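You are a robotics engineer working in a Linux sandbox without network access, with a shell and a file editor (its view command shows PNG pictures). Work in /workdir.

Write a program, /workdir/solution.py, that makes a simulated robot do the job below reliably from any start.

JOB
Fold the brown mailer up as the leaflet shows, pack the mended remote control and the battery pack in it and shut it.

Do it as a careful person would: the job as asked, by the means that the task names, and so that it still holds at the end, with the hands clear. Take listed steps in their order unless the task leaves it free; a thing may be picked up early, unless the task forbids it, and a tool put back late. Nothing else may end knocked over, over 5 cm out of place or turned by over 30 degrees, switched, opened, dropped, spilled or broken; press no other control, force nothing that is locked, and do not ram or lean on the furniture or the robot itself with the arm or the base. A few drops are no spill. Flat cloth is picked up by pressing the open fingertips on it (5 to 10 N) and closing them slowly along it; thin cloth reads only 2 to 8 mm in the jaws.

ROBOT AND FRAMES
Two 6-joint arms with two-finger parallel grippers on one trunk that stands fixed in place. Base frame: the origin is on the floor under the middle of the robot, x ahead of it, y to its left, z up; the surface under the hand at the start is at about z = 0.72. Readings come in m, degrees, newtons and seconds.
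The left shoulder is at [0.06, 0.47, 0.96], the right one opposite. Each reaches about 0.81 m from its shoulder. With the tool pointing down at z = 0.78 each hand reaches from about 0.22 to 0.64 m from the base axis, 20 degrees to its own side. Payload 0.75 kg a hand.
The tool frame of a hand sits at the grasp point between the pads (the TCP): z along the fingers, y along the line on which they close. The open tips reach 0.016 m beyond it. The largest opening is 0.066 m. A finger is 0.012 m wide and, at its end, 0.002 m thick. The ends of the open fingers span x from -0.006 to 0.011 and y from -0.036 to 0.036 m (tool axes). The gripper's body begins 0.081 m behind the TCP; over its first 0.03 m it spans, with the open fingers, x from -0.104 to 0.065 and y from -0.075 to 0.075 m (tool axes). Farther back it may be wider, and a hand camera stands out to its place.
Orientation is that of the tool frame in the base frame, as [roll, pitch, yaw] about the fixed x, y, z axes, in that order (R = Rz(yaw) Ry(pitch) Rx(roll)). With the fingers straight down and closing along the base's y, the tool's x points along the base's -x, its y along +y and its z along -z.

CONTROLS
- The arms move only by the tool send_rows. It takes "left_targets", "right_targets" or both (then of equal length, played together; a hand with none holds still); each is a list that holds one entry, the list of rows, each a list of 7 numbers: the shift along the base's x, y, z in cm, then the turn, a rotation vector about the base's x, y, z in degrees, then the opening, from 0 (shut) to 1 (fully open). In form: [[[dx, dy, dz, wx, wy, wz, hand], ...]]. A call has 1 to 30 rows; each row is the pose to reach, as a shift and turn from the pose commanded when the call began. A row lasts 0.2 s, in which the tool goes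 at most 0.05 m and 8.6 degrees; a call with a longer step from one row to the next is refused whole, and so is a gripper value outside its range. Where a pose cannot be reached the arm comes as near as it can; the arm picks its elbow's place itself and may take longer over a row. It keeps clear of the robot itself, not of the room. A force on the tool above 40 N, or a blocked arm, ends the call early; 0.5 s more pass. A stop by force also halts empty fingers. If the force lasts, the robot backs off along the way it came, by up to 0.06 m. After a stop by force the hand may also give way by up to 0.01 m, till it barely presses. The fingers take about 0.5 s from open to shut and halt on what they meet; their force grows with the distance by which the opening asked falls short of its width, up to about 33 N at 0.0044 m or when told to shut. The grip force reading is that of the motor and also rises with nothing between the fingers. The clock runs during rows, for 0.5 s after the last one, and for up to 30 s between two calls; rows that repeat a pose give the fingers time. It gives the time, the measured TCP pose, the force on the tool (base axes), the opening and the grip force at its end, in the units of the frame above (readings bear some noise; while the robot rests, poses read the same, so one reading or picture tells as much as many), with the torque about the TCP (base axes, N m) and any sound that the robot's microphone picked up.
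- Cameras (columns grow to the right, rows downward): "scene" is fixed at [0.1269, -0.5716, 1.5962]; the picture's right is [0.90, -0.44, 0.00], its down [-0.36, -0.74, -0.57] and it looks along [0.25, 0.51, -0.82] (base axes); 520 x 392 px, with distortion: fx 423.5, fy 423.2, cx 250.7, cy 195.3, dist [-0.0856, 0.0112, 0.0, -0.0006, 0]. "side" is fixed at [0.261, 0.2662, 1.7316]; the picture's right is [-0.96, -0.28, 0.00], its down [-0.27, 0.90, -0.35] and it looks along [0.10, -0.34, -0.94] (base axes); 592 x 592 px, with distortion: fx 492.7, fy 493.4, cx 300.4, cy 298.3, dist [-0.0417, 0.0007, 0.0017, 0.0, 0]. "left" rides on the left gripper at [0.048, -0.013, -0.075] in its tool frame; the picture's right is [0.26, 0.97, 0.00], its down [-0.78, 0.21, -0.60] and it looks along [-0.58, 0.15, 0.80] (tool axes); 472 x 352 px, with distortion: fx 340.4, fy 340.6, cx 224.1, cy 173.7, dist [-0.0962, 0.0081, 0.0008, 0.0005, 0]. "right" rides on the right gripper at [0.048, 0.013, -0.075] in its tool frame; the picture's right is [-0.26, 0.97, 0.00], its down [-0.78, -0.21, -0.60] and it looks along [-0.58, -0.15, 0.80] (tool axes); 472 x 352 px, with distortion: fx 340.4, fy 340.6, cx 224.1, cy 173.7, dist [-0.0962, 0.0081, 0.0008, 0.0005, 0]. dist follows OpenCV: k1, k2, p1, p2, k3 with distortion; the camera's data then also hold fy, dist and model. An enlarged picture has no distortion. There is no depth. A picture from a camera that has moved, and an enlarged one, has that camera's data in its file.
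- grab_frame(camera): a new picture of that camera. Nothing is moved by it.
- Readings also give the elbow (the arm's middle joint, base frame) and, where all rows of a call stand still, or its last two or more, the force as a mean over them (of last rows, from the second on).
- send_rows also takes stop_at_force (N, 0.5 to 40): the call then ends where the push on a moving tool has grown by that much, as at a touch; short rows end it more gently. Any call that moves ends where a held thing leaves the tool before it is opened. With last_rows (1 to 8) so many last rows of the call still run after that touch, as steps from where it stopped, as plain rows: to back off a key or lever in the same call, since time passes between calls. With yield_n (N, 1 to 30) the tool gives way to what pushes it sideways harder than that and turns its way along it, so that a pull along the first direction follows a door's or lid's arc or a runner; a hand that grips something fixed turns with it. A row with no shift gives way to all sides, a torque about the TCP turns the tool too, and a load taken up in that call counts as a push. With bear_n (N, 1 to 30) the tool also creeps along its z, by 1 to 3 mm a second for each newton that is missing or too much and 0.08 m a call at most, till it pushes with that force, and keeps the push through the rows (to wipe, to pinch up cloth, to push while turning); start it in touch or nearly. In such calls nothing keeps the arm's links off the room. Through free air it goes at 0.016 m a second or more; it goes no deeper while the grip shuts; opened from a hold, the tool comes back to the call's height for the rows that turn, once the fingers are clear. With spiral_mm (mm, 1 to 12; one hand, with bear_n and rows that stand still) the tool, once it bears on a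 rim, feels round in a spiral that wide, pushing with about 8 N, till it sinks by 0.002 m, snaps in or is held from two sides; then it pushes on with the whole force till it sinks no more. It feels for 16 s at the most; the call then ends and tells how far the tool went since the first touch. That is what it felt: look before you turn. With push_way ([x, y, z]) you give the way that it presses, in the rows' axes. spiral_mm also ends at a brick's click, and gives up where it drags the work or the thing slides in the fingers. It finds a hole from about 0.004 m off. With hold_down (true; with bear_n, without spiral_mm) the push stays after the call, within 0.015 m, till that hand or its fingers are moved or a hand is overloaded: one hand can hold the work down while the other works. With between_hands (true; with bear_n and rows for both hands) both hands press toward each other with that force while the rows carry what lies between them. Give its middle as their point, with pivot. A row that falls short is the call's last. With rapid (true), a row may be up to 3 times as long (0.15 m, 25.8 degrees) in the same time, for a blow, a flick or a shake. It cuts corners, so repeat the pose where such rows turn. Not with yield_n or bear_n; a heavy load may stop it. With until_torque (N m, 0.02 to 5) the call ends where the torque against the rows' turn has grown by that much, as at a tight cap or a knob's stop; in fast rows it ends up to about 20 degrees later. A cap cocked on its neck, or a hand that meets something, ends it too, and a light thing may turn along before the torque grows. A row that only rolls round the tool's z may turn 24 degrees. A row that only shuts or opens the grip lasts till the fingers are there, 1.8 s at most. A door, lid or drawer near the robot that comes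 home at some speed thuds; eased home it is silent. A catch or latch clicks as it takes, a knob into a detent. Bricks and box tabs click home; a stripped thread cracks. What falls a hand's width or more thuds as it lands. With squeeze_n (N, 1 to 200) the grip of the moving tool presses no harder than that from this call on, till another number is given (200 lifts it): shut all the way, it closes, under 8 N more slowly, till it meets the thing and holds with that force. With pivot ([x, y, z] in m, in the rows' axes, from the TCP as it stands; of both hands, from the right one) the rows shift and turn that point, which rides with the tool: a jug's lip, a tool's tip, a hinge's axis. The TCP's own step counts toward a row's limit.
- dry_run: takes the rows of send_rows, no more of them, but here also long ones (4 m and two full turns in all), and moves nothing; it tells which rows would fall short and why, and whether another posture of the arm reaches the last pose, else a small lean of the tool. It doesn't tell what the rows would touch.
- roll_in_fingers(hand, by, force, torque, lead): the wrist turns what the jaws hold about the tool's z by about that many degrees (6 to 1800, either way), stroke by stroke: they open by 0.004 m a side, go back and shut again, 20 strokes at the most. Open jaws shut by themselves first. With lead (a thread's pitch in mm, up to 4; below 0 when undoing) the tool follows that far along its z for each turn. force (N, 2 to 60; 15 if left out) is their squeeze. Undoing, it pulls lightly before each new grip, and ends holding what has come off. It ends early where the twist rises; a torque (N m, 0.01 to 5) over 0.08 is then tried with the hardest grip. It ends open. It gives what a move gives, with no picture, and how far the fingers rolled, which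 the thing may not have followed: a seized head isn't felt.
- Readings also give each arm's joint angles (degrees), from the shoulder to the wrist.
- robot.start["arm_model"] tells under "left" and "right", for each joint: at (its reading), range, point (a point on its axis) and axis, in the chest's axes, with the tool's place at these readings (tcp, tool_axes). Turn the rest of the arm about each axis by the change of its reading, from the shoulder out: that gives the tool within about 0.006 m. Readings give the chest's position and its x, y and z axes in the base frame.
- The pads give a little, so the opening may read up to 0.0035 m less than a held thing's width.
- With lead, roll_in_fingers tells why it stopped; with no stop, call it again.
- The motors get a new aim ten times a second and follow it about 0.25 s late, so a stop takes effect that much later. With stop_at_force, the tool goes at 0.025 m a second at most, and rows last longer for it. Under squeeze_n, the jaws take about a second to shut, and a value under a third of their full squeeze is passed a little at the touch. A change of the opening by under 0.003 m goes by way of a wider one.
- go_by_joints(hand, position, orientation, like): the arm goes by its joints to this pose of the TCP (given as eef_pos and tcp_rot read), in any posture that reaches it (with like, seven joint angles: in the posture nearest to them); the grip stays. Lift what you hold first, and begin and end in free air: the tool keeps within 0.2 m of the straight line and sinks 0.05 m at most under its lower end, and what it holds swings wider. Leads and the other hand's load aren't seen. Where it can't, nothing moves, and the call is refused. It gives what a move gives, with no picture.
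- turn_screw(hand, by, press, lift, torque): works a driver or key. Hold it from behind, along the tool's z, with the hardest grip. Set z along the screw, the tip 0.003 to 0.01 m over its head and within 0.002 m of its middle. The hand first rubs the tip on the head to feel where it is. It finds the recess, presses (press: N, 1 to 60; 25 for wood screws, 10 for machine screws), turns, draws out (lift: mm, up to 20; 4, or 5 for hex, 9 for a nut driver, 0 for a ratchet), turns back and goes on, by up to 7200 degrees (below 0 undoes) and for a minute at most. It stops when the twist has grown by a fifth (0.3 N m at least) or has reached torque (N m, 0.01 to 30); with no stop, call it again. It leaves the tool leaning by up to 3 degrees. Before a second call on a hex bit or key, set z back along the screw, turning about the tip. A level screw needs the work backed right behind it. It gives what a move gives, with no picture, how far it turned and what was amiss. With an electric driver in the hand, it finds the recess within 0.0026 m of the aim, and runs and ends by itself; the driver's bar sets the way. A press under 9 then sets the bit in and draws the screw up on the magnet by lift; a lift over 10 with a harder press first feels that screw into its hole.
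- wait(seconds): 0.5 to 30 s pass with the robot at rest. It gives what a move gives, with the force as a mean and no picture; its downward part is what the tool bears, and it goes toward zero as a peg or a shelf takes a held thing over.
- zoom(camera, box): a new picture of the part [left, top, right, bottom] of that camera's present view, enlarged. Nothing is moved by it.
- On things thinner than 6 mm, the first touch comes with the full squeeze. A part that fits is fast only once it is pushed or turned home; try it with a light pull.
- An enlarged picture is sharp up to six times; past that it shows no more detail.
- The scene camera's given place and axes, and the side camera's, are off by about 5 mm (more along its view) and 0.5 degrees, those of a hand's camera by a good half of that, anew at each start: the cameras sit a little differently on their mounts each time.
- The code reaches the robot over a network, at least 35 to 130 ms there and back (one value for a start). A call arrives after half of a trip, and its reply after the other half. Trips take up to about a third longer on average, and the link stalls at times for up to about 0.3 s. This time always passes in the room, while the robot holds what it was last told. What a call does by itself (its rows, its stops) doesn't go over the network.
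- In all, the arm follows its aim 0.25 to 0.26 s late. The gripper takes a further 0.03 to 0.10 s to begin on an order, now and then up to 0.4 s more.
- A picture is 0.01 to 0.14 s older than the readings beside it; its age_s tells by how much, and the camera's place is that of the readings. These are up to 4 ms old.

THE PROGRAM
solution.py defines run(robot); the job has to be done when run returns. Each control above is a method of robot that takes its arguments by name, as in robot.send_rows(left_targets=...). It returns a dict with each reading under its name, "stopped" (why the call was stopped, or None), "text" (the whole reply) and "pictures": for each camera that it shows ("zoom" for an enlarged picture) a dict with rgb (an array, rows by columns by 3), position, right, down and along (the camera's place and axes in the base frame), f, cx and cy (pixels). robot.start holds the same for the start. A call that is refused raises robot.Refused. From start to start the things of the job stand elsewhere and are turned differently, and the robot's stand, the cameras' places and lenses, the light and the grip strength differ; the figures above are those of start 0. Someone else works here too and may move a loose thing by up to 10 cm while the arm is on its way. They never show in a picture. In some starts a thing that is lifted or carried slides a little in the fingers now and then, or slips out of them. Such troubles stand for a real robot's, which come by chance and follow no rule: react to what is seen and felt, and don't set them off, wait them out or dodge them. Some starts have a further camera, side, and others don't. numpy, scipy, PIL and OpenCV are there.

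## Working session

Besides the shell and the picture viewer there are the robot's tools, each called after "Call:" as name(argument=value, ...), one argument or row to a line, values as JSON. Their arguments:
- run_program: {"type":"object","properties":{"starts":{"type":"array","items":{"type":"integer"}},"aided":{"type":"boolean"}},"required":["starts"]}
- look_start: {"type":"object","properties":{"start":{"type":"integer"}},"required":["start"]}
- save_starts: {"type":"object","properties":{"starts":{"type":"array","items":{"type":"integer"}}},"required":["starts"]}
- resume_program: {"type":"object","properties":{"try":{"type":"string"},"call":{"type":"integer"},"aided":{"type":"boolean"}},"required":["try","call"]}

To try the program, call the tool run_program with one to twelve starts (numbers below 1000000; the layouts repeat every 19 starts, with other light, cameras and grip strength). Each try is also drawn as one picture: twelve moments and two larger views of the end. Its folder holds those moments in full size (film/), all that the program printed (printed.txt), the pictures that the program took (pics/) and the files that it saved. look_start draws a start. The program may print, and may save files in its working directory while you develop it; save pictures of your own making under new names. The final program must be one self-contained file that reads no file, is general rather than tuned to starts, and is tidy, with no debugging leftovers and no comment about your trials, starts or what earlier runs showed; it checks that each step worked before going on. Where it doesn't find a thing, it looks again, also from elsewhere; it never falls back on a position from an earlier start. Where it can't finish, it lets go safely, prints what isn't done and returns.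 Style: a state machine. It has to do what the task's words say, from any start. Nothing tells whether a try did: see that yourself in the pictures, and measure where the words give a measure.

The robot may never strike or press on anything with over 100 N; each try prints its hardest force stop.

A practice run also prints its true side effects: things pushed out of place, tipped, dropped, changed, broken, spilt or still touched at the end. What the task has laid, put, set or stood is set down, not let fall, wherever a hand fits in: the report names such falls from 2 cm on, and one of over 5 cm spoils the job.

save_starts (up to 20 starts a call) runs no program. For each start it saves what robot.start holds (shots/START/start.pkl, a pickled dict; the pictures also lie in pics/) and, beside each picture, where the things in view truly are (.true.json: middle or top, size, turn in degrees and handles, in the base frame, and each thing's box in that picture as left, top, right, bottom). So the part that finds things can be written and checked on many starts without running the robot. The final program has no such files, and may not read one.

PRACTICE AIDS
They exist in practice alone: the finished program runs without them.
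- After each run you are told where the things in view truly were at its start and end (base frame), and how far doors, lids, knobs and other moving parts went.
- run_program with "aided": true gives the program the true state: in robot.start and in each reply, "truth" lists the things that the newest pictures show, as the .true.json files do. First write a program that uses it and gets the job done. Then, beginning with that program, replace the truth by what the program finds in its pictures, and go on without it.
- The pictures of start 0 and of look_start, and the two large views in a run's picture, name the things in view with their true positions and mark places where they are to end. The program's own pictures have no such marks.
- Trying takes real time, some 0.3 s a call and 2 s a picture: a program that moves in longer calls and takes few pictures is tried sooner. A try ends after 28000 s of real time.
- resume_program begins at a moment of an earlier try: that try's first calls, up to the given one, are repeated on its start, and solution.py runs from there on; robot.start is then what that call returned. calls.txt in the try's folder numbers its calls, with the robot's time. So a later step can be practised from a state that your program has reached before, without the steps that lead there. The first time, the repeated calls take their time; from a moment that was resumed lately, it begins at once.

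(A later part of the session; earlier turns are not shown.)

```bash
cd /workdir && cat dev/e41.py && cat dev/prim.py
```

```text
def run(robot):
    b,d=setup(robot); cal0(b); L,R=b.left,b.right; d.grab('side'); d.grab('scene'); print(d.angles()); m=Mailer(*d.pose()); a=d.ang()
    only(d,'front','back','Ro','Rt','Ri','Rfe','Rbe'); clamp(b,d,m,L)
    raise_side(b,d,m,R)
    if (d.ang()['outer',1]>25 or type(b.robot).__name__=='Rb') and roll_side(b,d,m,R):
        b.play(Stroke(R,m).move(push=0*Z).shift(V(0,0,30)).shift(V(30,0,30))); unclamp(b,m,L); only(d,'front','back','Lo','Lt','Li','Lfe','Lbe'); d.mark('i'); clamp(b,d,m,R)
        raise_side(b,d,m,L); roll_side(b,d,m,L)
        b.play(Stroke(L,m).move(push=0*Z).shift(V(0,0,30)).shift(V(60,0,30))); unclamp(b,m,R)
    d.zoom('side',m.at([0,0,30]),0.14); print(d.angles0(),b.clicks); d.mark('j')
V=lambda *a: np.array(a,float)
def drag(b,d,m,goal,press=7,mu=0.4,P=V(128,20,4.5),ax=stance(10,60,0)):
    m.put(*d.pose()); arms=(b.left,b.right)
    b.go(*[Stroke(a,m).fly(P+40*Z,ax,0).move(P+8*Z) for a in arms])
    b.play(*[Stroke(a,m).move(P,step=4).move(push=-press*Z) for a in arms])
    ws=[Stroke(a,m) for a in arms]; p0=np.array([*m.origin[:2],m.yaw]); n=int(max(np.linalg.norm(p0[:2]-goal[:2])/0.01,abs(p0[2]-goal[2])/3))+1
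    for k in range(1,n+1):
        m.put(*(p0+(np.array(goal)-p0)*k/n))
        for w in ws: p,R=Stroke(w.arm,m).world(P,ax); w.to(p,R,push=press*(mu*unit(p-w.tip)-Z))
    b.play(*ws)
    for a in arms: d.st(a,m,'dragged')
    b.play(*[Stroke(a,m).move(push=0*Z).shift(5*Z).shift(V(40,0,60)) for a in arms]); print(d.angles()); m.put(*d.pose())
def park(b,m,arm): return Stroke(arm,m).fly(V(280,-20,150),stance(0,60,0))
def steps(b,d,ws,k,m=None,pic=None):
    rows=[w.rows for w in ws]
    for i in range(0,len(rows[0]),k):
        for w,r in zip(ws,rows): w.rows=r[i:i+k]; w.q=w.rows[-1][0]
        ok=b.play(*ws)
        if pic: pic()
        if m: d.st(ws[0].arm,m,'  %d'%i)
        else: print('      ',[round(w.arm.opening*1000,1) for w in ws],d.angles())
        if not ok: return False
    return True
def onwall(a,x,r,sy=1,off=6):
    a=np.radians(a); return np.array([x,sy*(59+r*np.cos(a)+off*np.sin(a)),1.5+r*np.sin(a)-off*np.cos(a)])
def pinch3(b,d,m,P,E,n,ax,top=45,press=18,sq=9,tilt=-2.9,span=62.5,log=30):
    m.put(*d.pose())
    about=np.cross(-n,Z); low=5*abs(ax[2,0]); A=E+n*(span+1)+(3+low)*Z
    def pose(a,half): T=turn(about,a); return A-T@n*(half+1),T@ax
    p,Q=pose(tilt,33); out=[]
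    def rec(t):
        w=Stroke(P,m); te=np.degrees(w.frame.T@log_turn(P.pose()[1]@w.R.T))*-P.side
        print('   %s op%.1f z%.1f te%.1f'%(t,P.opening*1000,w.local(P.pose()[0])[2],te@about),d.angles())
    b.go(Stroke(P,m).fly(p+40*Z,Q,1).move(p+7*Z),within=0.0007)
    b.play(Stroke(P,m).move(p,step=4).move(push=-press*Z)); rec('P')
    b.play(Stroke(P,m).move(*pose(tilt,31.5),grip=60/66).stay(),squeeze_n=sq); rec('S')
    u=Stroke(P,m)
    for a in np.arange(tilt+0.8,2,1): u.move(*pose(a,31),grip=52/66)
    for a in np.arange(5,top+1,5): u.move(*pose(a,31))
    steps(b,d,[u],log); ok=P.opening>0.054
    T=turn(about,top)
    b.play(Stroke(P,m).move(*pose(top,33),grip=1,push=-4*Z).stay().move(push=0*Z).shift(8*Z-3*n).shift(50*Z-10*n),squeeze_n=200); rec('off')
    if P.lost: b.place(P,*P.pose())
    return ok
def hold(b,d,m,arm,P,ax,press=15,grip=0,other=None):
    P=P+(3+5*abs(ax[2,0]))*Z; b.go(Stroke(arm,m).fly(P+80*Z,ax,grip).move(P+8*Z),*([other] if other else []),within=0.003)
    b.play(Stroke(arm,m).move(P,step=4).move(push=-press*Z))
def unhold(b,m,arm): b.play(Stroke(arm,m).move(push=0*Z).shift(6*Z).shift(V(20,0,80)))
def nrm(a,sy=1): a=np.radians(a); return V(0,-sy*np.sin(a),np.cos(a))
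def moment(a,rest,k=0.006): return k*max(0,min(a-rest,0.43*a+8))
def fork(t,x=62,r=193):
    el=np.interp(t,[12,25,40,60,80,100,120,140,160,176],[26,15,8,5,0,0,-8,-14,-23,-35]); lag=np.interp(t,[60,120,176],[0,15,0]); be=np.interp(t,[25,60],[-8,0])
    w=np.interp(t,[150,176],[28,18]); x=x+np.interp(t,[150,176],[0,5])
    Q=turn(X,t)@stance(be,el,-90+lag); u=Q[:,1]*np.sign(Q[:,1]@nrm(t))
    return dict(point=onwall(t,x,r,off=2+max(0,20*np.tan(np.radians(el-5))))+u*w/2,axes=Q,grip=w/66)
def mom(a,rest,top,My=0.25): return My*np.clip((a-rest)/max(14,top-rest),0,1)
def edgefork(t,x=25,deep=12):
    w=np.interp(t,[20,35,50],[66,40,26])
    p=onwall(t,x,61,-1,1.5)+V(0,1,-deep) if t<90 else onwall(t,x,61-deep,-1,1.5)
    return dict(point=p+V(0,w/2,0),grip=w/66)
def onear(al,sy,e=43,z=13,off=6):
    a=np.radians(al); return np.array([95+e*np.cos(a)+off*np.sin(a),sy*(59-e*np.sin(a)+off*np.cos(a)),z])
def earpose(al,sy):
    be=np.interp(al,[0,45,90,125,160],[18,16,0,-8,-10] if sy>0 else [-8,-8,0,2,10]); el=np.interp(al,[45,90,125,160],[38,45,47,47] if sy>0 else [40,44,44,38])
    return dict(point=onear(al,sy,off=np.interp(al,[0,60,125,160],[9,5,5,7])),axes=stance(be,el,-90 if sy>0 else np.interp(al,[0,90],[-35,-90])))
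def earn(al,sy): a=np.radians(al); return V(-np.sin(a),-sy*np.cos(a),0)
def ear(b,d,m,arm,sy,a0=-12,top=142,dwell=5,log=30):
    m.moving='back ear' if sy>0 else 'front ear'
    f=earpose(a0-10,sy); b.go(Stroke(arm,m).fly(f['point']+V(50,sy*5,45),f['axes'],0).move(f['point']+V(25,0,4)).move(f['point']),within=0.002)
    w=Stroke(arm,m)
    for al in np.linspace(a0,top,16): w.move(**earpose(al,sy),push=mom(al,a0,0,0.09)/0.043*earn(al,sy),degrees=15)
    steps(b,d,[w.stay(dwell)],log,m)
    w=Stroke(arm,m)
    for al in np.linspace(top-12,66,6): w.move(**earpose(al,sy),push=mom(al,78,top,0.09)/0.043*earn(al,sy),degrees=15)
    b.play(w.shift(V(30,0,15))); m.angles[m.moving,-arm.side]=78; m.moving=''; d.st(arm,m,'ear')
def chain(o,t,i,r,off):
    a=np.radians([o,o+t,o+t+i]); L=V(61.2,6.7,r); return V(98.2+L@np.cos(a)+off*np.sin(a[2]),0,1.5+L@np.sin(a)-off*np.cos(a[2]))
def upright(b,d,m,arm,f0,b0):
    m.moving='front'; ax=stance(0,58,0); p=onwall(f0,25,49,-1,1.5)
    def ef(t,w=30): return dict(point=onwall(t,25,49,-1,1.5)+V(0,w/2-max(0,12/np.tan(np.radians(t))),0),grip=w/66)
    p=ef(f0-8,44)['point']; b.go(Stroke(arm,m).shift(V(20,0,70)).fly(p+V(30,0,70),ax,44/66).move(p),within=0.002)
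    w=Stroke(arm,m)
    for t in np.linspace(f0,95,6): w.move(**ef(t),push=2*Y)
    b.play(w.stay(8)); d.st(arm,m,'front in')
    b.play(Stroke(arm,m).move(**ef(75,36),push=0*Z).shift(V(25,0,60))); m.angles['front']=84; d.st(arm,m,'front off')
    m.moving='back'; ax=stance(26,30,-80); p=onwall(b0-6,78,42,1,8)
    b.go(Stroke(arm,m).move(V(170,-10,110)).fly(V(200,110,75),ax,0).move(p+V(50,22,15)).move(p),within=0.002)
    w=Stroke(arm,m)
    for t in np.linspace(b0,96,4): w.move(onwall(t,78,42,1,6),push=-2*Y)
    b.play(w.stay(8)); d.st(arm,m,'back in'); d.grab('scene')
    b.play(Stroke(arm,m).move(p,push=0*Z).move(p+V(50,22,15)).move(V(200,110,75))); m.angles['back']=84; m.moving=''; d.st(arm,m,'back off')
def pair(u,v): n=max(len(u.rows),len(v.rows)); u.stay(n-len(u.rows)); v.stay(n-len(v.rows))
def align(a,b):
    c=np.cross(unit(a),unit(b)); s=np.linalg.norm(c); return spin(c/s*np.arctan2(s,unit(a)@unit(b))) if s>1e-9 else np.eye(3)
LEAN=8
def both(b,d,m,arms,T,us,k=30):
    ws=[Stroke(a,m) for a in arms]
    for u in us:
        for w in ws: w.move(**sidepose(T,u),degrees=15)
        n=max(len(w.rows) for w in ws)
        for w in ws: w.stay(n-len(w.rows))
    return steps(b,d,ws,k,m)
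def pinchD(b,d,m,P,beta=33,top=52,press=22,sq=16,tilt=-2.9,k=0.5,log=30,gap=3,yaw=2.0):
    m.put(*d.pose()); be=np.radians(beta); n=V(-np.sin(be),np.cos(be),0); wd=V(np.cos(be),np.sin(be),0)
    A=V(154,-55.2-gap+67*n[1]-5*wd[1],3); ax=turn(np.cross(-n,Z),tilt)@tool_axes(-Z,n)
    if ax[:,0]@wd>0: ax=ax@np.diag([-1,-1,1])
    c=turn(np.cross(-n,Z),tilt)@n; span=67-gap/n[1]; B0=A-c*span+5*wd; H=V(159.4,0,1.5)
    def pose(t,half=None):
        B=H+turn(-Y,t)@(B0-H); T=turn(-Y,k*t); At=A+5*abs((T@wd)[2])*Z; T=align(T@(B0-A),B-At)@T
        T=turn(T@Z,yaw*np.interp(t,[0,6,35,50],[0,1,1,0.3]))@T
        half=(np.linalg.norm(B-At)-1.2)/2 if half is None else half
        return At-T@c*(half+1),T@ax
    p,Q=pose(0,33)
    b.go(Stroke(P,m).fly(p+40*Z,Q,1).move(p+7*Z),within=0.0007)
    b.play(Stroke(P,m).move(p,step=4).move(push=-press*Z))
    b.play(Stroke(P,m).move(*pose(0),grip=59/66).stay(),squeeze_n=sq)
    u=Stroke(P,m)
    for a in np.arange(1.5,10,2): u.move(*pose(a),grip=48/66)
    for a in np.arange(16,top+1,6): u.move(*pose(a))
    steps(b,d,[u],log); ok=P.opening>0.052
    b.play(Stroke(P,m).move(*pose(top,33),grip=1,push=-4*Z).stay().move(push=0*Z).shift(8*Z-3*n).shift(50*Z-10*n-10*X),squeeze_n=200); print('pinchD',ok,d.angles())
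    if P.lost: b.place(P,*P.pose())
    return ok
def back1(b,d,m,L,R,r0,goal=V(0.39,0,-90)):
    m.put(*d.pose()); H=V(-25,-20,3); HA=stance(10,48,-90); m.moving='flap,lid,back,wing'
    hold(b,d,m,L,H-3*Z,HA,press=17); m.put(*d.pose())
    f=fork(r0-1); p=f['point']-4*Z
    b.go(Stroke(R,m).fly(p+V(45,0,70),f['axes'],28/66).move(p+V(36,0,4)))
    w=Stroke(R,m).move(p,step=12)
    for t in np.arange(16,107,6): w.move(**fork(t),push=moment(t,12,0.004)/193*1000*nrm(t),degrees=12)
    for t in (94,82,72,62): w.move(**fork(t),push=moment(t,46,0.004)/193*1000*nrm(t),degrees=15)
    b.play(w); d.st(R,m,'up')
    u,v=Stroke(L,m),Stroke(R,m); p0=np.array([*m.origin[:2],m.yaw]); n=8
    for k in range(1,n+1):
        m.put(*(p0+(goal-p0)*k/n)); p,Q=Stroke(L,m).world(H,HA); u.to(p,Q,push=10*(0.4*unit(p-u.tip)-Z))
        f=fork(62); v.to(*Stroke(R,m).world(f['point'],f['axes']))
    b.play(u,v)
    b.play(Stroke(L,m).move(push=-10*Z),Stroke(R,m).move(**fork(46),push=0*Z,degrees=10).shift(V(50,0,0),grip=0.6).shift(V(30,0,0)).move(V(170,80,150)))
    b.play(Stroke(L,m).move(push=0*Z).shift(6*Z).shift(V(20,0,80)).shift(V(130,0,20))); m.angles.update(back=45,lid=5); m.moving=''; print('back1',d.angles())
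def front(b,d,m,L,R,r0,F=10):
    m.put(*d.pose()); ax=stance(0,58,0); p=edgefork(r0)['point']-6*Y; p[2]=max(p[2],8); m.moving='front'
    hold(b,d,m,L,V(22,5,0),stance(15,58,30),press=16,other=Stroke(R,m).fly(p+V(60,0,60),ax,1)); m.put(*d.pose())
    b.go(Stroke(R,m).move(p))
    def force(t,r0,top): a=np.radians(t); return mom(t,r0,top,0.3)/55*1000*(nrm(t,-1)+np.interp(t,[0,90,100,115,150],[0.5,0,0,0.8,0.1])*V(0,np.cos(a),-np.sin(a)))
    w=Stroke(R,m).move(**edgefork(r0),push=3*Y)
    for t in np.linspace(r0+5,112,14): w.move(**edgefork(t),push=force(t,r0,45))
    b.play(w); d.st(R,m,112)
    b.play(Stroke(L,m).move(push=0*Z).shift(6*Z).shift(V(45,15,75)).shift(V(70,0,10))); d.st(R,m,112)
    w=Stroke(R,m)
    for t in np.linspace(118,150,6): w.move(**edgefork(t),push=force(t,r0,45))
    b.play(w.move(push=F*unit(V(0,0.3,-1))).stay(10)); d.st(R,m,'press')
    w=Stroke(R,m)
    for t in np.linspace(146,104,6): w.move(**edgefork(t),push=mom(t,88,150)/49*1000*unit(V(0,0.3,-1)))
    b.play(w.move(onwall(84,25,49,-1,1.5)+V(0,8,3),grip=44/66,push=0*Z).shift(V(20,0,50)).shift(V(80,0,30))); m.angles['front']=86; m.moving=''; print('front',d.angles())
def back2(b,d,m,L,R,r0,F=11):
    m.put(*d.pose()); f=fork(r0); p=f['point']-4*nrm(r0)
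    hold(b,d,m,L,V(154,0,0),stance(0,46,0),press=18,grip=1,other=Stroke(R,m).fly(V(220,100,170),f['axes'],0.6)); m.put(*d.pose())
    b.go(Stroke(R,m).move(p+V(45,0,0))); m.moving='flap,lid,back,wing'
    w=Stroke(R,m).move(p,step=15)
    for t in np.linspace(r0+8,140,13): w.move(**fork(t),push=mom(t,r0,95,0.3)/193*1000*nrm(t),degrees=15)
    b.play(w); d.st(R,m,'over'); m.put(*d.pose())
    ax=stance(28,50,0)
    b.play(Stroke(L,m).move(push=0*Z).shift(6*Z).shift(V(30,20,60),grip=0).move(V(150,75,90),ax).move(onwall(128,25,48,off=30)).move(onwall(128,25,48,off=10))); d.st(L,m,'above')
    u,v=Stroke(L,m),Stroke(R,m)
    for t in np.linspace(130,152,5):
        u.move(onwall(t,25,48,off=5.5),push=0.3/48*1000*(nrm(t)-2*Z)/3,degrees=15); v.move(**fork(min(t+6,151)),push=0*Z,degrees=15); pair(u,v)
    u.move(push=F*unit(V(0,-0.05,-1))).stay(2); b.play(u,v); b.take(b.robot.wait(seconds=9)); d.st(L,m,'press')
    u,v=Stroke(L,m),Stroke(R,m)
    u.move(onwall(148,25,48,off=6),push=-5*Z).move(onwall(140,25,48,off=12),push=0*Z).move(onwall(130,25,48,off=40)).move(V(120,110,110)); v.move(**fork(150)).move(**fork(146)).move(**fork(140))
    b.play(u,v)
    w=Stroke(R,m)
    for t in np.linspace(132,90,6): w.move(**fork(t),push=mom(t,88,150)/193*1000*nrm(t),degrees=15)
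    b.play(w.shift(V(50,0,0),grip=0.8).shift(V(60,0,0))); m.angles.update(back=86,lid=8); m.moving=''; d.st(R,m,'back')
def pinch(b,d,m,P,kind,press=24,sq=14,tilt=-2.5,log=30,top=46):
    m.put(*d.pose())
    if kind=='side':
        be=np.radians(33); n=V(-np.sin(be),np.cos(be),0); A=V(154,-4.7,3); ax=tool_axes(-Z,n); wd=V(n[1],-n[0],0)
        if ax[:,0]@wd>0: ax=ax@np.diag([-1,-1,1])
        H,axis,corner,k,yaw,top=V(159.4,0,1.5),-Y,5*wd,0.5,2.0,top+4
    elif kind=='back':
        T=turn(Z,-4); n=T@-Y; ax=T@stance(0,95,0); A=V(107,117.2,3)+63.5*n; H,axis,corner,k,yaw=V(0,59,1.5),X,0*X,1,0
    else:
        n=Y; ax=stance(0,80,0); A=V(70,-120,3)+63.5*n; H,axis,corner,k,yaw=V(0,-59,1.5),-X,0*X,1,0
    T0=turn(np.cross(-n,Z),tilt); c=T0@n; ax=T0@ax
    def pose(t,half):
        B0=A-c*(2*half+3)+corner; B=H+turn(axis,t)@(B0-H); T=turn(axis,k*t); At=A+5*abs((T@ax)[2,0])*Z; T=align(T@(B0-A),B-A-(At-A)*(k<1))@T
        T=turn(T@Z,yaw*np.interp(t,[0,6,35,50],[0,1,1,0.3]))@T
        return At-T@c*(half+1-(np.linalg.norm(B0-A)-np.linalg.norm(B-A))/2),T@ax
    p,Q=pose(0,33)
    b.go(Stroke(P,m).fly(p+40*Z,Q,1).move(p+7*Z),within=0.0007)
    b.play(Stroke(P,m).move(p,step=4).move(push=-press*Z))
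    b.play(Stroke(P,m).move(*pose(0,31),grip=60/66).stay().move(*pose(0,30),grip=45/66).stay(2),squeeze_n=sq); o0=P.opening*1000; ok=o0>54; ops=[o0]
    if ok:
        for angles,f in (((1.5,3.5,6,9,13),14),((18,23,28),12),(np.linspace(34,top,3),9)) if kind=='back' else (((1.5,3.5,6,9,14,20,26),13 if kind=='side' else 10),(np.linspace(32,top,4),12 if kind=='side' else 8)):
            u=Stroke(P,m)
            for a in angles: u.move(*pose(a,o0/2),degrees=8)
            b.play(u,squeeze_n=f); print('    %.1f'%(P.opening*1000),d.angles())
        ok=P.opening*1000>o0-8
    else: top=0
    o1=P.opening*1000; p,Q=pose(top,o0/2)
    b.play(Stroke(P,m).move(p-Q[:,1]*np.sign(Q[:,1]@n)*(33-o1/2),Q,grip=1,push=-4*Z).stay().move(push=0*Z).shift(8*Z-3*n).shift(50*Z-10*n-10*X*(kind=='side')),squeeze_n=200); print('pinch',kind,ok,'%.1f %.1f'%(o0,o1),d.angles())
    if P.lost: b.place(P,*P.pose())
    return ok
def front(b,d,m,L,R,r0,F=10):
    m.put(*d.pose()); ax=stance(0,58,0); p=edgefork(r0)['point']-6*Y; p[2]=max(p[2],8); m.moving='front'; HA=stance(15,58,30)
    hold(b,d,m,L,V(22,0,0),HA,press=16,other=Stroke(R,m).fly(p+V(60,0,60),ax,1)); m.put(*d.pose())
    b.go(Stroke(R,m).move(p))
    def stroke(w,angles,r0,top):
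        for t in angles:
            a=np.radians(t); w.move(**edgefork(t),push=mom(t,r0,top,0.3)/55*1000*nrm(t,-1)+3*max(0,np.cos(a))*V(0,np.cos(a),-np.sin(a)))
        return w
    w=stroke(Stroke(R,m).move(**edgefork(r0),push=3*Y),np.linspace(r0+5,100,12),r0,45)
    stroke(w,(85,70,55),48,100); w.move(edgefork(48)['point']-4*Y,push=0*Z); b.play(w)
    H=V(18,28,5.5); b.play(Stroke(L,m).move(push=0*Z).shift(8*Z).move(H+8*Z).stay().move(H,step=4).move(push=-15*Z))
    b.play(stroke(Stroke(R,m),np.linspace(48,150,13),48,100).move(push=F*unit(V(0,0.3,-1))).stay(2)); b.take(b.robot.wait(seconds=9)); d.st(R,m,150)
    w=stroke(Stroke(R,m),np.linspace(144,90,6),88,150)
    b.play(w.shift(-10*Y,push=0*Z).shift(V(20,0,50)).shift(V(80,0,30))); m.angles['front']=86; m.moving=''
    b.play(Stroke(L,m).move(push=0*Z).shift(6*Z).shift(V(20,0,80)).move(V(156,0,120))); print('front',d.angles())
def fork(t,x=62,r=193):
    el=np.interp(t,[6,12,25,40,60,80,100,120,140,160,176],[35,26,15,8,5,0,0,-8,-14,-23,-35]); lag=np.interp(t,[60,120,176],[0,15,0]); be=np.interp(t,[25,60],[-8,0])
    w=np.interp(t,[6,14,150,176],[40,28,28,18]); x=x+np.interp(t,[150,176],[0,5])
    Q=turn(X,t)@stance(be,el,-90+lag); u=Q[:,1]*np.sign(Q[:,1]@nrm(t))
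    return dict(point=onwall(t,x,r,off=2+max(0,20*np.tan(np.radians(el-5))))+u*w/2,axes=Q,grip=w/66)
def backH(b,d,m,L,R,press=22,tilt=-2.5,top=11,goal=V(0.385,0,-90)):
    m.put(*d.pose()); m.moving='flap,lid,back,wing'
    T=turn(Z,-4); n=T@-Y; T0=turn(np.cross(-n,Z),tilt); c=T0@n; ax=T0@T@stance(0,92,0); A=V(105,117.4,3)+63.5*n
    def pose(t,half): T=turn(np.cross(-n,Z),t); return A+5*abs(ax[2,0])*Z-T@c*(half+1),T@ax
    p,Q=pose(0,33); f=fork(5.5)
    b.go(Stroke(L,m).fly(p+40*Z,Q,1).move(p+7*Z),Stroke(R,m).fly(f['point']+V(45,0,50),f['axes'],f['grip']).move(f['point']+V(34,0,0)),within=0.0007)
    b.play(Stroke(L,m).move(p,step=4).move(push=-press*Z))
    b.play(Stroke(L,m).move(*pose(0,31),grip=60/66).stay().move(*pose(0,30),grip=45/66).stay(2),squeeze_n=13); o0=L.opening*1000; print('closed',o0,d.angles())
    u,v=Stroke(L,m),Stroke(R,m)
    for a in (2,5,8,top): u.move(*pose(a,o0/2))
    v.stay(5).move(f['point'],step=17).move(**fork(9),degrees=10).move(**fork(13),degrees=10)
    b.play(u,v); print('in',L.opening*1000,d.angles())
    p,Q=pose(top,33); H=V(-25,-20,3); HA=stance(10,48,-90)
    b.play(Stroke(L,m).move(p,Q,grip=1,push=-4*Z).stay().move(push=0*Z).shift(12*Z-3*n).shift(50*Z-30*n),squeeze_n=200); print('off',d.angles())
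    if L.lost: b.place(L,*L.pose())
    m.put(*d.pose()); hold(b,d,m,L,H-3*Z,HA,press=17); m.put(*d.pose()); d.grab('scene')
    w=Stroke(R,m)
    for t in np.arange(16,107,6): w.move(**fork(t),push=moment(t+6,0,0.005)/193*1000*nrm(t),degrees=12)
    for t in (94,82,72,62): w.move(**fork(t),push=moment(t,46,0.004)/193*1000*nrm(t),degrees=15)
    b.play(w); d.st(R,m,'up')
    if d.ang()['back']<40 and type(b.robot).__name__!='Rb': raise Trouble('back')
    u,v=Stroke(L,m),Stroke(R,m); p0=np.array([*m.origin[:2],m.yaw]); n=8
    for k in range(1,n+1):
        m.put(*(p0+(goal-p0)*k/n)); p,Q=Stroke(L,m).world(H,HA); u.to(p,Q,push=10*(0.4*unit(p-u.tip)-Z))
        f=fork(62); v.to(*Stroke(R,m).world(f['point'],f['axes']))
    b.play(u,v)
    b.play(Stroke(L,m).move(push=-10*Z),Stroke(R,m).move(**fork(46),push=0*Z,degrees=10).shift(V(50,0,0),grip=0.6).shift(V(30,0,0)).move(V(170,80,150)))
    b.play(Stroke(L,m).move(push=0*Z).shift(6*Z).shift(V(20,0,80)).shift(V(130,0,20))); m.angles.update(back=45,lid=5); m.moving=''; print('back1',d.angles())
def earpose(al,sy):
    be=np.interp(al,[0,45,90,125,160],[16,9,0,-8,-10] if sy>0 else [-8,-8,0,2,10]); el=np.interp(al,[0,45,90,125,160],[40,44,47,47,47] if sy>0 else [40,42,44,44,38])
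    return dict(point=onear(al,sy,off=np.interp(al,[0,60,125,160],[9,5,5,7])),axes=stance(be,el,-90 if sy>0 else np.interp(al,[0,90],[-35,-90])))
def sidepose(T,u,y=-6):
    o,t,i,r,el,Ax,Fx,Fz=[np.interp(u,np.arange(len(T)),c) for c in T.T]; phi=o+t+i; deep=58.4-r
    ax=turn(X,np.interp(phi,[40,110],[0,LEAN]))@turn(Z,np.interp(phi,[60,140],[-8,0]))@stance(0,el,-90); e=np.radians(el); down=V(np.sin(e),0,-np.cos(e))
    B=chain(o,t,i,58.4,1.5)+V(2.2+deep*np.tan(np.radians(el-65)),0,-deep) if phi<103 else chain(o,t,i,r,np.interp(phi,[103,180,225,270],[3.7,2.5,2,1.5]))
    w=np.clip((Ax-B[0])/down[0],0,66)
    return dict(point=B+down*w/2+y*Y,axes=ax,grip=w/66,push=V(Fx,0,Fz))
SIDE3=np.array([(0,14,0,45,78,0,-3,0),(12,20,0,45,78,0,-3,1),(27,26,0,45,76,0,-2.5,0.5),(42,36,0,45,74,0,-2,0),(46,68,0,45,72,150,-2.3,-1),(50,100,0,45,70,147,-1.5,-2.3),
 (65,100,0,45,70,133,-1.3,-2.5),(80,96,0,45,72,118,-1,-2.7),(88,93,4,45,76,106,-1,-3.5),(90,92,25,45,82,102,-1,-4),(90,91,50,45,87,100.5,-1,-4),(90,90,72,45,90,100,-1,-4),(90,90,90,45,90,99.7,0,-5)],float)
def only(d,*keys):
    if not hasattr(d,'angles0'): d.angles0=d.angles
    d.angles=lambda:' '.join(w for w in d.angles0().split() if w.split('=')[0].split('~')[0] in keys or not keys or w[0] in 'z' or w[0].isdigit() and len(w)==5)
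def tries(b,d,m,P,kind,key):
    for k in range(3):
        pinch(b,d,m,P,kind,tilt=(-2.5,-3.2,-2.0)[k])
        if d.ang()[key]>9 or type(b.robot).__name__=='Rb': return
    raise Trouble('pinch')
SIDE4=np.array([(0,14,0,45,78,0,-2,0),(2,27,6,45,78,0,-2.5,0),(14,36,10,45,78,0,-2.5,0),(31,43,13,45,76,0,-2,0),(50,44,13,45,74,170,-1.8,0),(66,47,13,45,72,160,-1.8,-0.7),(72,64,13,45,70,140,-1.5,-2),(76,84,12,45,70,130,-1,-2.7),
 (85,92,12,45,72,116,-1,-3),(90,92,25,45,80,104,-1,-3.5),(90,92,50,45,87,101,-1,-4),(90,91,70,45,90,100,-1,-4),(90,86,94,45,90,99.7,0,-5)],float)
def tippose(Bx,Bz,el,w,Fx,Fz,lean,y=-6):
    ax=turn(X,lean)@turn(Z,-8+lean)@stance(0,el,np.interp(Bx,[110,180],[-90,-78])); e=np.radians(el)
    return dict(point=V(Bx,y,Bz)+V(np.sin(e),0,-np.cos(e))*w/2,axes=ax,grip=w/66,push=V(Fx,0,Fz))
def rollrow(o,t,i,r,el,Ax,Fx,Fz):
    B=chain(o,t,i,r,np.interp(o+t+i,[103,180,225,270],[3.7,2.5,2,1.5]))
    return (B[0],B[2],el,np.clip((Ax-B[0])/np.sin(np.radians(el)),0,66),Fx,Fz,LEAN)
RAISE=np.array([(229,4,58,0,0,0,0),(214,15,58,0,-2.5,0,0),(192,28,58,0,-2.5,0,0),(170,40,58,0,-3.5,0,0),(157,48,58,0,-4,0,2),(143,60,60,0,-3,0,4),(124,69,62,0,-2.2,0,6),(104,73,64,0,-2.2,0,8)],float)
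ROLL=np.array([(192,82,72,66,0,0,4),(152,99,72,66,-0.7,0,6),(117,108,72,66,-1,0,8)]+[rollrow(*r) for r in [(77,40,9,45,72,170,-1.6,-1),(82,58,11,45,72,150,-1.4,-2),(87,78,12,45,72,130,-1,-2.7),(89,91,13,45,74,110,-1,-3),
 (90,92,30,45,81,103,-1,-3.5),(90,92,50,45,87,101,-1,-4),(90,91,70,45,90,100,-1,-4),(90,86,94,45,90,99.7,0,-5)]],float)
def table(b,d,m,arms,T,u0,u1,per=3,log=True):
    ws=[Stroke(a,m) for a in arms]
    for u in np.linspace(u0,u1,int(abs(u1-u0)*per)+1)[1:]:
        for w in ws: w.move(**tippose(*[np.interp(u,np.arange(len(T)),c) for c in T.T]),degrees=15)
        pair(*ws)
    ok=b.play(*ws)
    if log: d.st(arms[0],m,'%4.1f'%u1)
    return ok
def raise_sides(b,d,m,L,R):
    m.put(*d.pose()); m.moving='outer,top,inner,ear'; f=tippose(*RAISE[0])
    b.go(*[Stroke(a,m).fly(f['point']+V(8,0,60),f['axes'],0).move(f['point']+V(8,0,2)) for a in (R,L)],within=0.001)
    for u in ((0,3),(3,5),(5,7)): table(b,d,m,(R,L),RAISE,*u)
    b.take(b.robot.wait(seconds=4))
    b.play(*[Stroke(a,m).move(V(130,-6,70),push=0*Z).move(V(205,-6,66)) for a in (R,L)]); d.st(R,m,'rest')
def roll_sides(b,d,m,L,R):
    m.put(*d.pose()); f=tippose(*ROLL[0]); b.go(*[Stroke(a,m).move(**f) for a in (R,L)],within=0.001)
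    for u in ((0,2),(2,4),(4,6)): table(b,d,m,(R,L),ROLL,*u)
    b.take(b.robot.wait(seconds=5))
    for u in ((6,8),(8,10)): table(b,d,m,(R,L),ROLL,*u)
RAISE=np.array([(229,4,75,0,0,0,0),(217,17,75,0,-2.5,0,0),(197,29,75,0,-2.5,0,0),(174,39,75,0,-2.5,0,2),(155,46,75,0,-3.5,0,5),(141,58,75,0,-3,0,7),(124,68,75,0,-2.2,0,8),(104,73,75,0,-2.2,0,8)],float)
def table(b,d,m,arm,T,u0,u1,per=3,log=True):
    w=Stroke(arm,m)
    for u in np.linspace(u0,u1,int(abs(u1-u0)*per)+1)[1:]: w.move(**tippose(*[np.interp(u,np.arange(len(T)),c) for c in T.T]),degrees=15)
    ok=b.play(w)
    if log: d.st(arm,m,'%4.1f'%u1)
    return ok
def raise_side(b,d,m,a):
    m.put(*d.pose()); m.moving='outer,top,inner,ear'; f=tippose(*RAISE[0])
    b.go(Stroke(a,m).fly(f['point']+V(8,0,60),f['axes'],0).move(f['point']+V(8,0,2)),within=0.001)
    for u in ((0,4),(4,7)): table(b,d,m,a,RAISE,*u)
    b.take(b.robot.wait(seconds=4))
    b.play(Stroke(a,m).move(V(130,-6,70),push=0*Z).move(V(205,-6,66))); d.st(a,m,'rest')
def roll_side(b,d,m,a):
    m.put(*d.pose()); f=tippose(*ROLL[0]); b.go(Stroke(a,m).move(**f),within=0.001)
    for u in ((0,4),(4,6)): table(b,d,m,a,ROLL,*u)
    b.take(b.robot.wait(seconds=5))
    for u in ((6,9),(9,10)): table(b,d,m,a,ROLL,*u)
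    b.play(Stroke(a,m).shift(-3*Z,grip=0,push=-10*Z).stay(5),squeeze_n=5); d.st(a,m,'sq')
    b.play(Stroke(a,m).shift(-4*X,grip=0.3,push=0*Z).stay(2),squeeze_n=200); d.st(a,m,'open')
    b.play(Stroke(a,m).shift(-6*X,grip=0.7).stay(2)); d.st(a,m,'wide'); A=d.ang(); s=-a.side
    if A['inner',s]+A['top',s]<170 and type(b.robot).__name__!='Rb': return False
    b.play(Stroke(a,m).shift(V(0,0,65)).shift(V(30,0,10))); m.put(*d.pose()); ax=tippose(93,0,84,0,0,0,8)['axes']; P=V(93,-6,66)
    b.go(Stroke(a,m).fly(P+V(10,0,30),ax,0).move(P+5*Z),within=0.001)
    for F in (8,16,24): b.play(Stroke(a,m).move(P,push=-F*Z).stay(2)); d.st(a,m,F)
    return True
def rimrow(o,t,i,r,el,Ax,Fx,Fz):
    phi=o+t+i; deep=58.4-r
    B=chain(o,t,i,58.4,1.5)+V(1.5+deep*np.tan(np.radians(el-67)),0,-deep) if phi<103 else chain(o,t,i,r,np.interp(phi,[103,180,225,270],[3.7,2.5,2,1.5]))
    return (B[0],B[2],el,np.clip((Ax-B[0])/np.sin(np.radians(el)),0,66),Fx,Fz,np.interp(phi,[40,110],[0,LEAN]))
def side(b,d,m,a,t0):
    m.put(*d.pose()); m.moving='outer,top,inner,ear'; r=58.4-(65*np.sin(np.radians(t0))-3)
    T=np.array([rimrow(o,t,i,r,*x) for o,t,i,*x in [(0,t0,0,76,0,-3,0),(2,t0+9,5,76,0,-3.5,0),(14,33,10,76,0,-2.5,0),(31,40,13,76,0,-2,0),(50,42,13,74,175,-1.8,0),(66,47,13,72,170,-1.8,-0.7),(72,64,13,70,150,-1.5,-2),(76,84,12,70,130,-1,-2.7),
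      (85,93,12,72,116,-1,-3),(90,92,25,80,104,-1,-3.5),(90,92,50,87,101,-1,-4),(90,91,70,90,100,-1,-4),(90,86,94,90,99.7,0,-5)]])
    f=tippose(*T[0]); p=f['point']
    b.go(Stroke(a,m).fly(p+V(9,0,60),f['axes'],0).move(p+V(9,0,0)),within=0.001)
    b.play(Stroke(a,m).move(p-2*X,step=5,push=-2*X)); d.st(a,m,'touch')
    for u in ((0,2),(2,5),(5,8)): table(b,d,m,a,T,*u)
    b.take(b.robot.wait(seconds=5))
    for u in ((8,11),(11,12)): table(b,d,m,a,T,*u)
    b.play(Stroke(a,m).shift(-3*Z,grip=0,push=-10*Z).stay(5),squeeze_n=5); d.st(a,m,'sq')
    b.play(Stroke(a,m).shift(-4*X,grip=0.3,push=0*Z).stay(2),squeeze_n=200); d.st(a,m,'open')
    b.play(Stroke(a,m).shift(-6*X,grip=0.7).stay(2)); d.st(a,m,'wide'); A=d.ang(); s=-a.side
    if A['inner',s]+A['top',s]<170 and type(b.robot).__name__!='Rb': return False
    b.play(Stroke(a,m).shift(V(0,0,65)).shift(V(30,0,10))); m.put(*d.pose()); ax=tippose(93,0,84,0,0,0,8)['axes']; P=V(93,-6,66)
    b.go(Stroke(a,m).fly(P+V(10,0,30),ax,0).move(P+5*Z),within=0.001)
    for F in (8,16,24): b.play(Stroke(a,m).move(P,push=-F*Z).stay(2)); d.st(a,m,F)
    return True
def clamp(b,d,m,a,press=10):
    m.put(*d.pose()); m.moving='front'; ax=stance(0,58,0); p=onwall(d.ang().get('front',88) if type(b.robot).__name__!='Rb' else 88,45,46,-1,0)
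    b.go(Stroke(a,m).fly(p+V(25,0,60),ax,0.45).move(p),within=0.001)
    b.play(Stroke(a,m).move(grip=0).stay(2).move(push=-press*Z),squeeze_n=200); m.moving=''; d.st(a,m,'clamp')
def unclamp(b,m,a): b.play(Stroke(a,m).move(push=0*Z).shift(Z,grip=0.5).stay(2).shift(V(25,0,60)).shift(V(70,0,20)))
RAISE=np.array([(216,8,-1,0),(205,22,-2.5,1),(190,38,-2.5,1),(165,58,-2.5,1),(149,75,-2,0.7),(122,87,-1.6,0),(93,91,-1.6,0)],float)
def raise_side(b,d,m,a):
    m.put(*d.pose()); m.moving='outer,top,inner,ear'; ax=stance(-6,52,0); off=V(3.9,-6,-3.1)
    p=V(RAISE[0,0],0,RAISE[0,1])+off; b.go(Stroke(a,m).fly(p+V(24,0,50),ax,0).move(p+V(14,0,1)),within=0.001)
    for rows in (RAISE[:4],RAISE[4:]):
        w=Stroke(a,m)
        for x,z,Fx,Fz in rows: w.move(V(x,0,z)+off,push=V(Fx,0,Fz),step=9)
        b.play(w); d.st(a,m,'raise')
    b.take(b.robot.wait(seconds=4))
    b.play(Stroke(a,m).move(V(130,-6,80),push=0*Z).move(V(205,-6,66))); d.st(a,m,'rest')
```

Call:
resume_program(
  try="063_start0",
  call=111,
  aided=true,
)

```text
start 0: the program ran to its end; ended at 318 s after 28 calls; force stops 2, the hardest at 40 N; side effects: post box front is still touched; post box right inner is still touched; picture: runs/068_start0/film.png
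truly, at the start (base frame, m): brown mailer middle [0.339, 0.045, 0.721], turned -97.0 degrees; mended remote control middle [0.27, -0.321, 0.728], turned -86.0 degrees; brown mailer inside top [0.343, 0.044, 0.723], turned -97.0 degrees; battery pack middle [0.475, -0.362, 0.728], turned -88.0 degrees; brown mailer back wall middle [0.428, 0.034, 0.721], turned to -0.0 degrees (shut 90.0, open 0.0); brown mailer front wall middle [0.25, 0.055, 0.721], turned to 0.0 degrees (shut 90.0, open 0.0); brown mailer left outer wall middle [0.354, 0.173, 0.721], turned to -0.0 degrees (shut 90.0, open 0.0); brown mailer right outer wall middle [0.324, -0.083, 0.721], turned to -0.0 degrees (shut 90.0, open 0.0); brown mailer left back ear middle [0.441, 0.155, 0.721], turned to 0.0 degrees (shut 90.0, open 0.0); brown mailer right back ear middle [0.412, -0.086, 0.721], turned to 0.0 degrees (shut 90.0, open 0.0); brown mailer left front ear middle [0.265, 0.175, 0.721], turned to -0.0 degrees (shut 90.0, open 0.0); brown mailer left wall top middle [0.358, 0.206, 0.721], turned to 0.0 degrees (shut 90.0, open 0.0); brown mailer right front ear middle [0.237, -0.065, 0.721], turned to -0.0 degrees (shut 90.0, open 0.0); brown mailer lid middle [0.515, 0.024, 0.721], turned to -0.0 degrees (shut 90.0, open 0.0); brown mailer right wall top middle [0.32, -0.117, 0.721], turned to 0.0 degrees (shut 90.0, open 0.0); brown mailer right inner wall middle [0.316, -0.15, 0.721], turned to 0.0 degrees (shut 90.0, open 0.0)
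truly, at the end (base frame, m): brown mailer middle [0.371, 0.001, 0.721], turned -89.0 degrees; mended remote control middle [0.27, -0.321, 0.728], turned -86.0 degrees; brown mailer inside top [0.375, 0.001, 0.723], turned -89.0 degrees; battery pack middle [0.475, -0.362, 0.728], turned -88.0 degrees; brown mailer right inner wall middle [0.373, -0.082, 0.783], turned to 9.1 degrees (shut 90.0, open 0.0); brown mailer front wall middle [0.311, -0.001, 0.752], turned to 88.6 degrees (shut 90.0, open 0.0); brown mailer left front ear middle [0.335, 0.1, 0.751], turned to 79.2 degrees (shut 90.0, open 0.0); brown mailer right wall top middle [0.374, -0.115, 0.78], turned to 96.3 degrees (shut 90.0, open 0.0); brown mailer right front ear middle [0.34, -0.096, 0.751], turned to 87.7 degrees (shut 90.0, open 0.0); brown mailer right outer wall middle [0.374, -0.108, 0.75], turned to 70.0 degrees (shut 90.0, open 0.0); brown mailer right back ear middle [0.408, -0.094, 0.752], turned to 87.1 degrees (shut 90.0, open 0.0); brown mailer lid middle [0.436, 0.003, 0.84], turned to 0.3 degrees (shut 90.0, open 0.0); brown mailer back wall middle [0.432, 0.003, 0.752], turned to 87.0 degrees (shut 90.0, open 0.0); brown mailer right lid wing middle [0.439, -0.107, 0.841], turned to -1.2 degrees (shut 90.0, open 0.0); brown mailer left back ear middle [0.404, 0.103, 0.752], turned to 75.1 degrees (shut 90.0, open 0.0); brown mailer left outer wall middle [0.368, 0.13, 0.722], turned to 0.1 degrees (shut 90.0, open 0.0)
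truly, parts that move: brown mailer back wall turns from 90 (shut) to 0 (open) degrees: -0 at the start, -0 to 91.5 on the way, 87 at the end; brown mailer front wall turns from 90 (shut) to 0 (open) degrees: 0 at the start, 0 to 89.4 on the way, 88.6 at the end; brown mailer left outer wall turns from 90 (shut) to 0 (open) degrees: -0 at the start, -0 to 0.1 on the way, 0.1 at the end; brown mailer right outer wall turns from 90 (shut) to 0 (open) degrees: -0 at the start, -0 to 82.9 on the way, 70 at the end; brown mailer left back ear turns from 90 (shut) to 0 (open) degrees: 0 at the start, 0 to 75.1 on the way, 75.1 at the end; brown mailer right back ear turns from 90 (shut) to 0 (open) degrees: 0 at the start, 0 to 140.3 on the way, 87.1 at the end; brown mailer left front ear turns from 90 (shut) to 0 (open) degrees: -0 at the start, -0 to 79.3 on the way, 79.2 at the end; brown mailer left wall top turns from 90 (shut) to 0 (open) degrees: 0 at the start, 0 to 15.4 on the way, 15.4 at the end
front~86 back~92 lid~1 flap~1 Rfe=77 Rbe=73 Rw=-1 Rt=11 Ri=-1 Lfe=79 Lbe=75 Lw=1 Lt=15 Li=-1 | 367.5 -3.0 -89.5 z1 t0
clamp l tip [ 43.8 -61.   47.3] miss [-1.2  1.1 -0.1] F [-1.3 -0.3  9.7] op 2.5 | front=88 back=84 Rfe=77 Rbe=73 Rt~11 Ri=-1 366.2 z1
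raise r tip [167.2  -5.4  55.5] miss [-1.7  0.6  0.6] F [ 2.6  0.5 -3.5] op 0.0 | front=89 back=84 Rfe=78 Rbe=73 Ro=16 Rt=54 Ri=10 369.3 z0
raise r tip [94.1 -7.1 88.3] miss [-2.8 -1.1  0.4] F [ 4.1 -2.1  1.4] op 0.0 | front=88 back=78 Rfe=86 Rbe=80 Ro=57 Rt=71 Ri=10 369.7 z0
rest r tip [202.9  -6.9  66. ] miss [-2.1 -0.9  0. ] F [-2.5  2.6 -2.9] op 0.0 | front=88 back=78 Rfe=81 Rbe=74 Ro=30 Rt=40 Ri=1 369.7 z0
 4.0 r tip [95.5 -5.6 82.7] miss [0.4 0.4 2.1] F [ 5.  -3.2  3.1] op 65.7 | front=88 back=77 Rfe=84 Rbe=74 Ro=44 Rt=72 Ri=7 369.7 z0
 6.0 r tip [69.  -5.5 72.9] miss [-10.1   0.5  26.9] F [ 15.8 -14.8  32.9] op 65.7 | front=88 back=78 Rfe=92 Rbe=113 Ro=58 Rt=108 Ri=1 369.7 z0
stopped: stopped in row 3 (right hand): the force on the tool passed its limit at 40 N (the readings are from after the stop); the commanded pose is now the measured one
 9.0 r tip [70.8 -3.6 72.1] miss [1.  0.2 2.1] F [-1.   0.  -0.6] op 51.2 | front=88 back=80 Rfe=87 Rbe=101 Ro=62 Rt=102 Ri=4 370.4 z0
10.0 r tip [59.6 -1.2 63.5] miss [-35.3   4.8  45.3] F [-8.4 -0.9 26.6] op 8.6 | front=88 back=87 Rfe=89 Rbe=131 Ro=80 Rt=93 Ri=11 370.7 z1
stopped: stopped in row 4 (right hand): the force on the tool passed its limit at 40 N (the readings are from after the stop); the commanded pose is now the measured one
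sq r tip [58.8  0.6 65.9] miss [-0.9  1.8  4.3] F [-1.2  1.8 -1.7] op 0.0 | front=89 back=87 Rfe=89 Rbe=88 Ro=80 Rt=94 Ri=6 370.9 z0
open r tip [55.9  0.9 67.5] miss [0.2 2.1 5.9] F [ 4.4 -3.5  5. ] op 20.3 | front=89 back=87 Rfe=88 Rbe=88 Ro=73 Rt=96 Ri=8 370.9 z1
wide r tip [47.6  0.8 69.5] miss [-2.1  2.   7.9] F [ 3.4 -2.8  5. ] op 46.2 | front=89 back=87 Rfe=88 Rbe=87 Ro=70 Rt=96 Ri=9 371.1 z1
front=89 back=87 flap~1 Rfe=88 Rbe=87 Rw=-1 Ro=70 Rt=96 Ri=9 Lfe=79 Lbe=75 Lw~1 Lt~15 Li~-1 | 371.1 1.0 -88.5 z1 t0 0
MARK j 317.6
```

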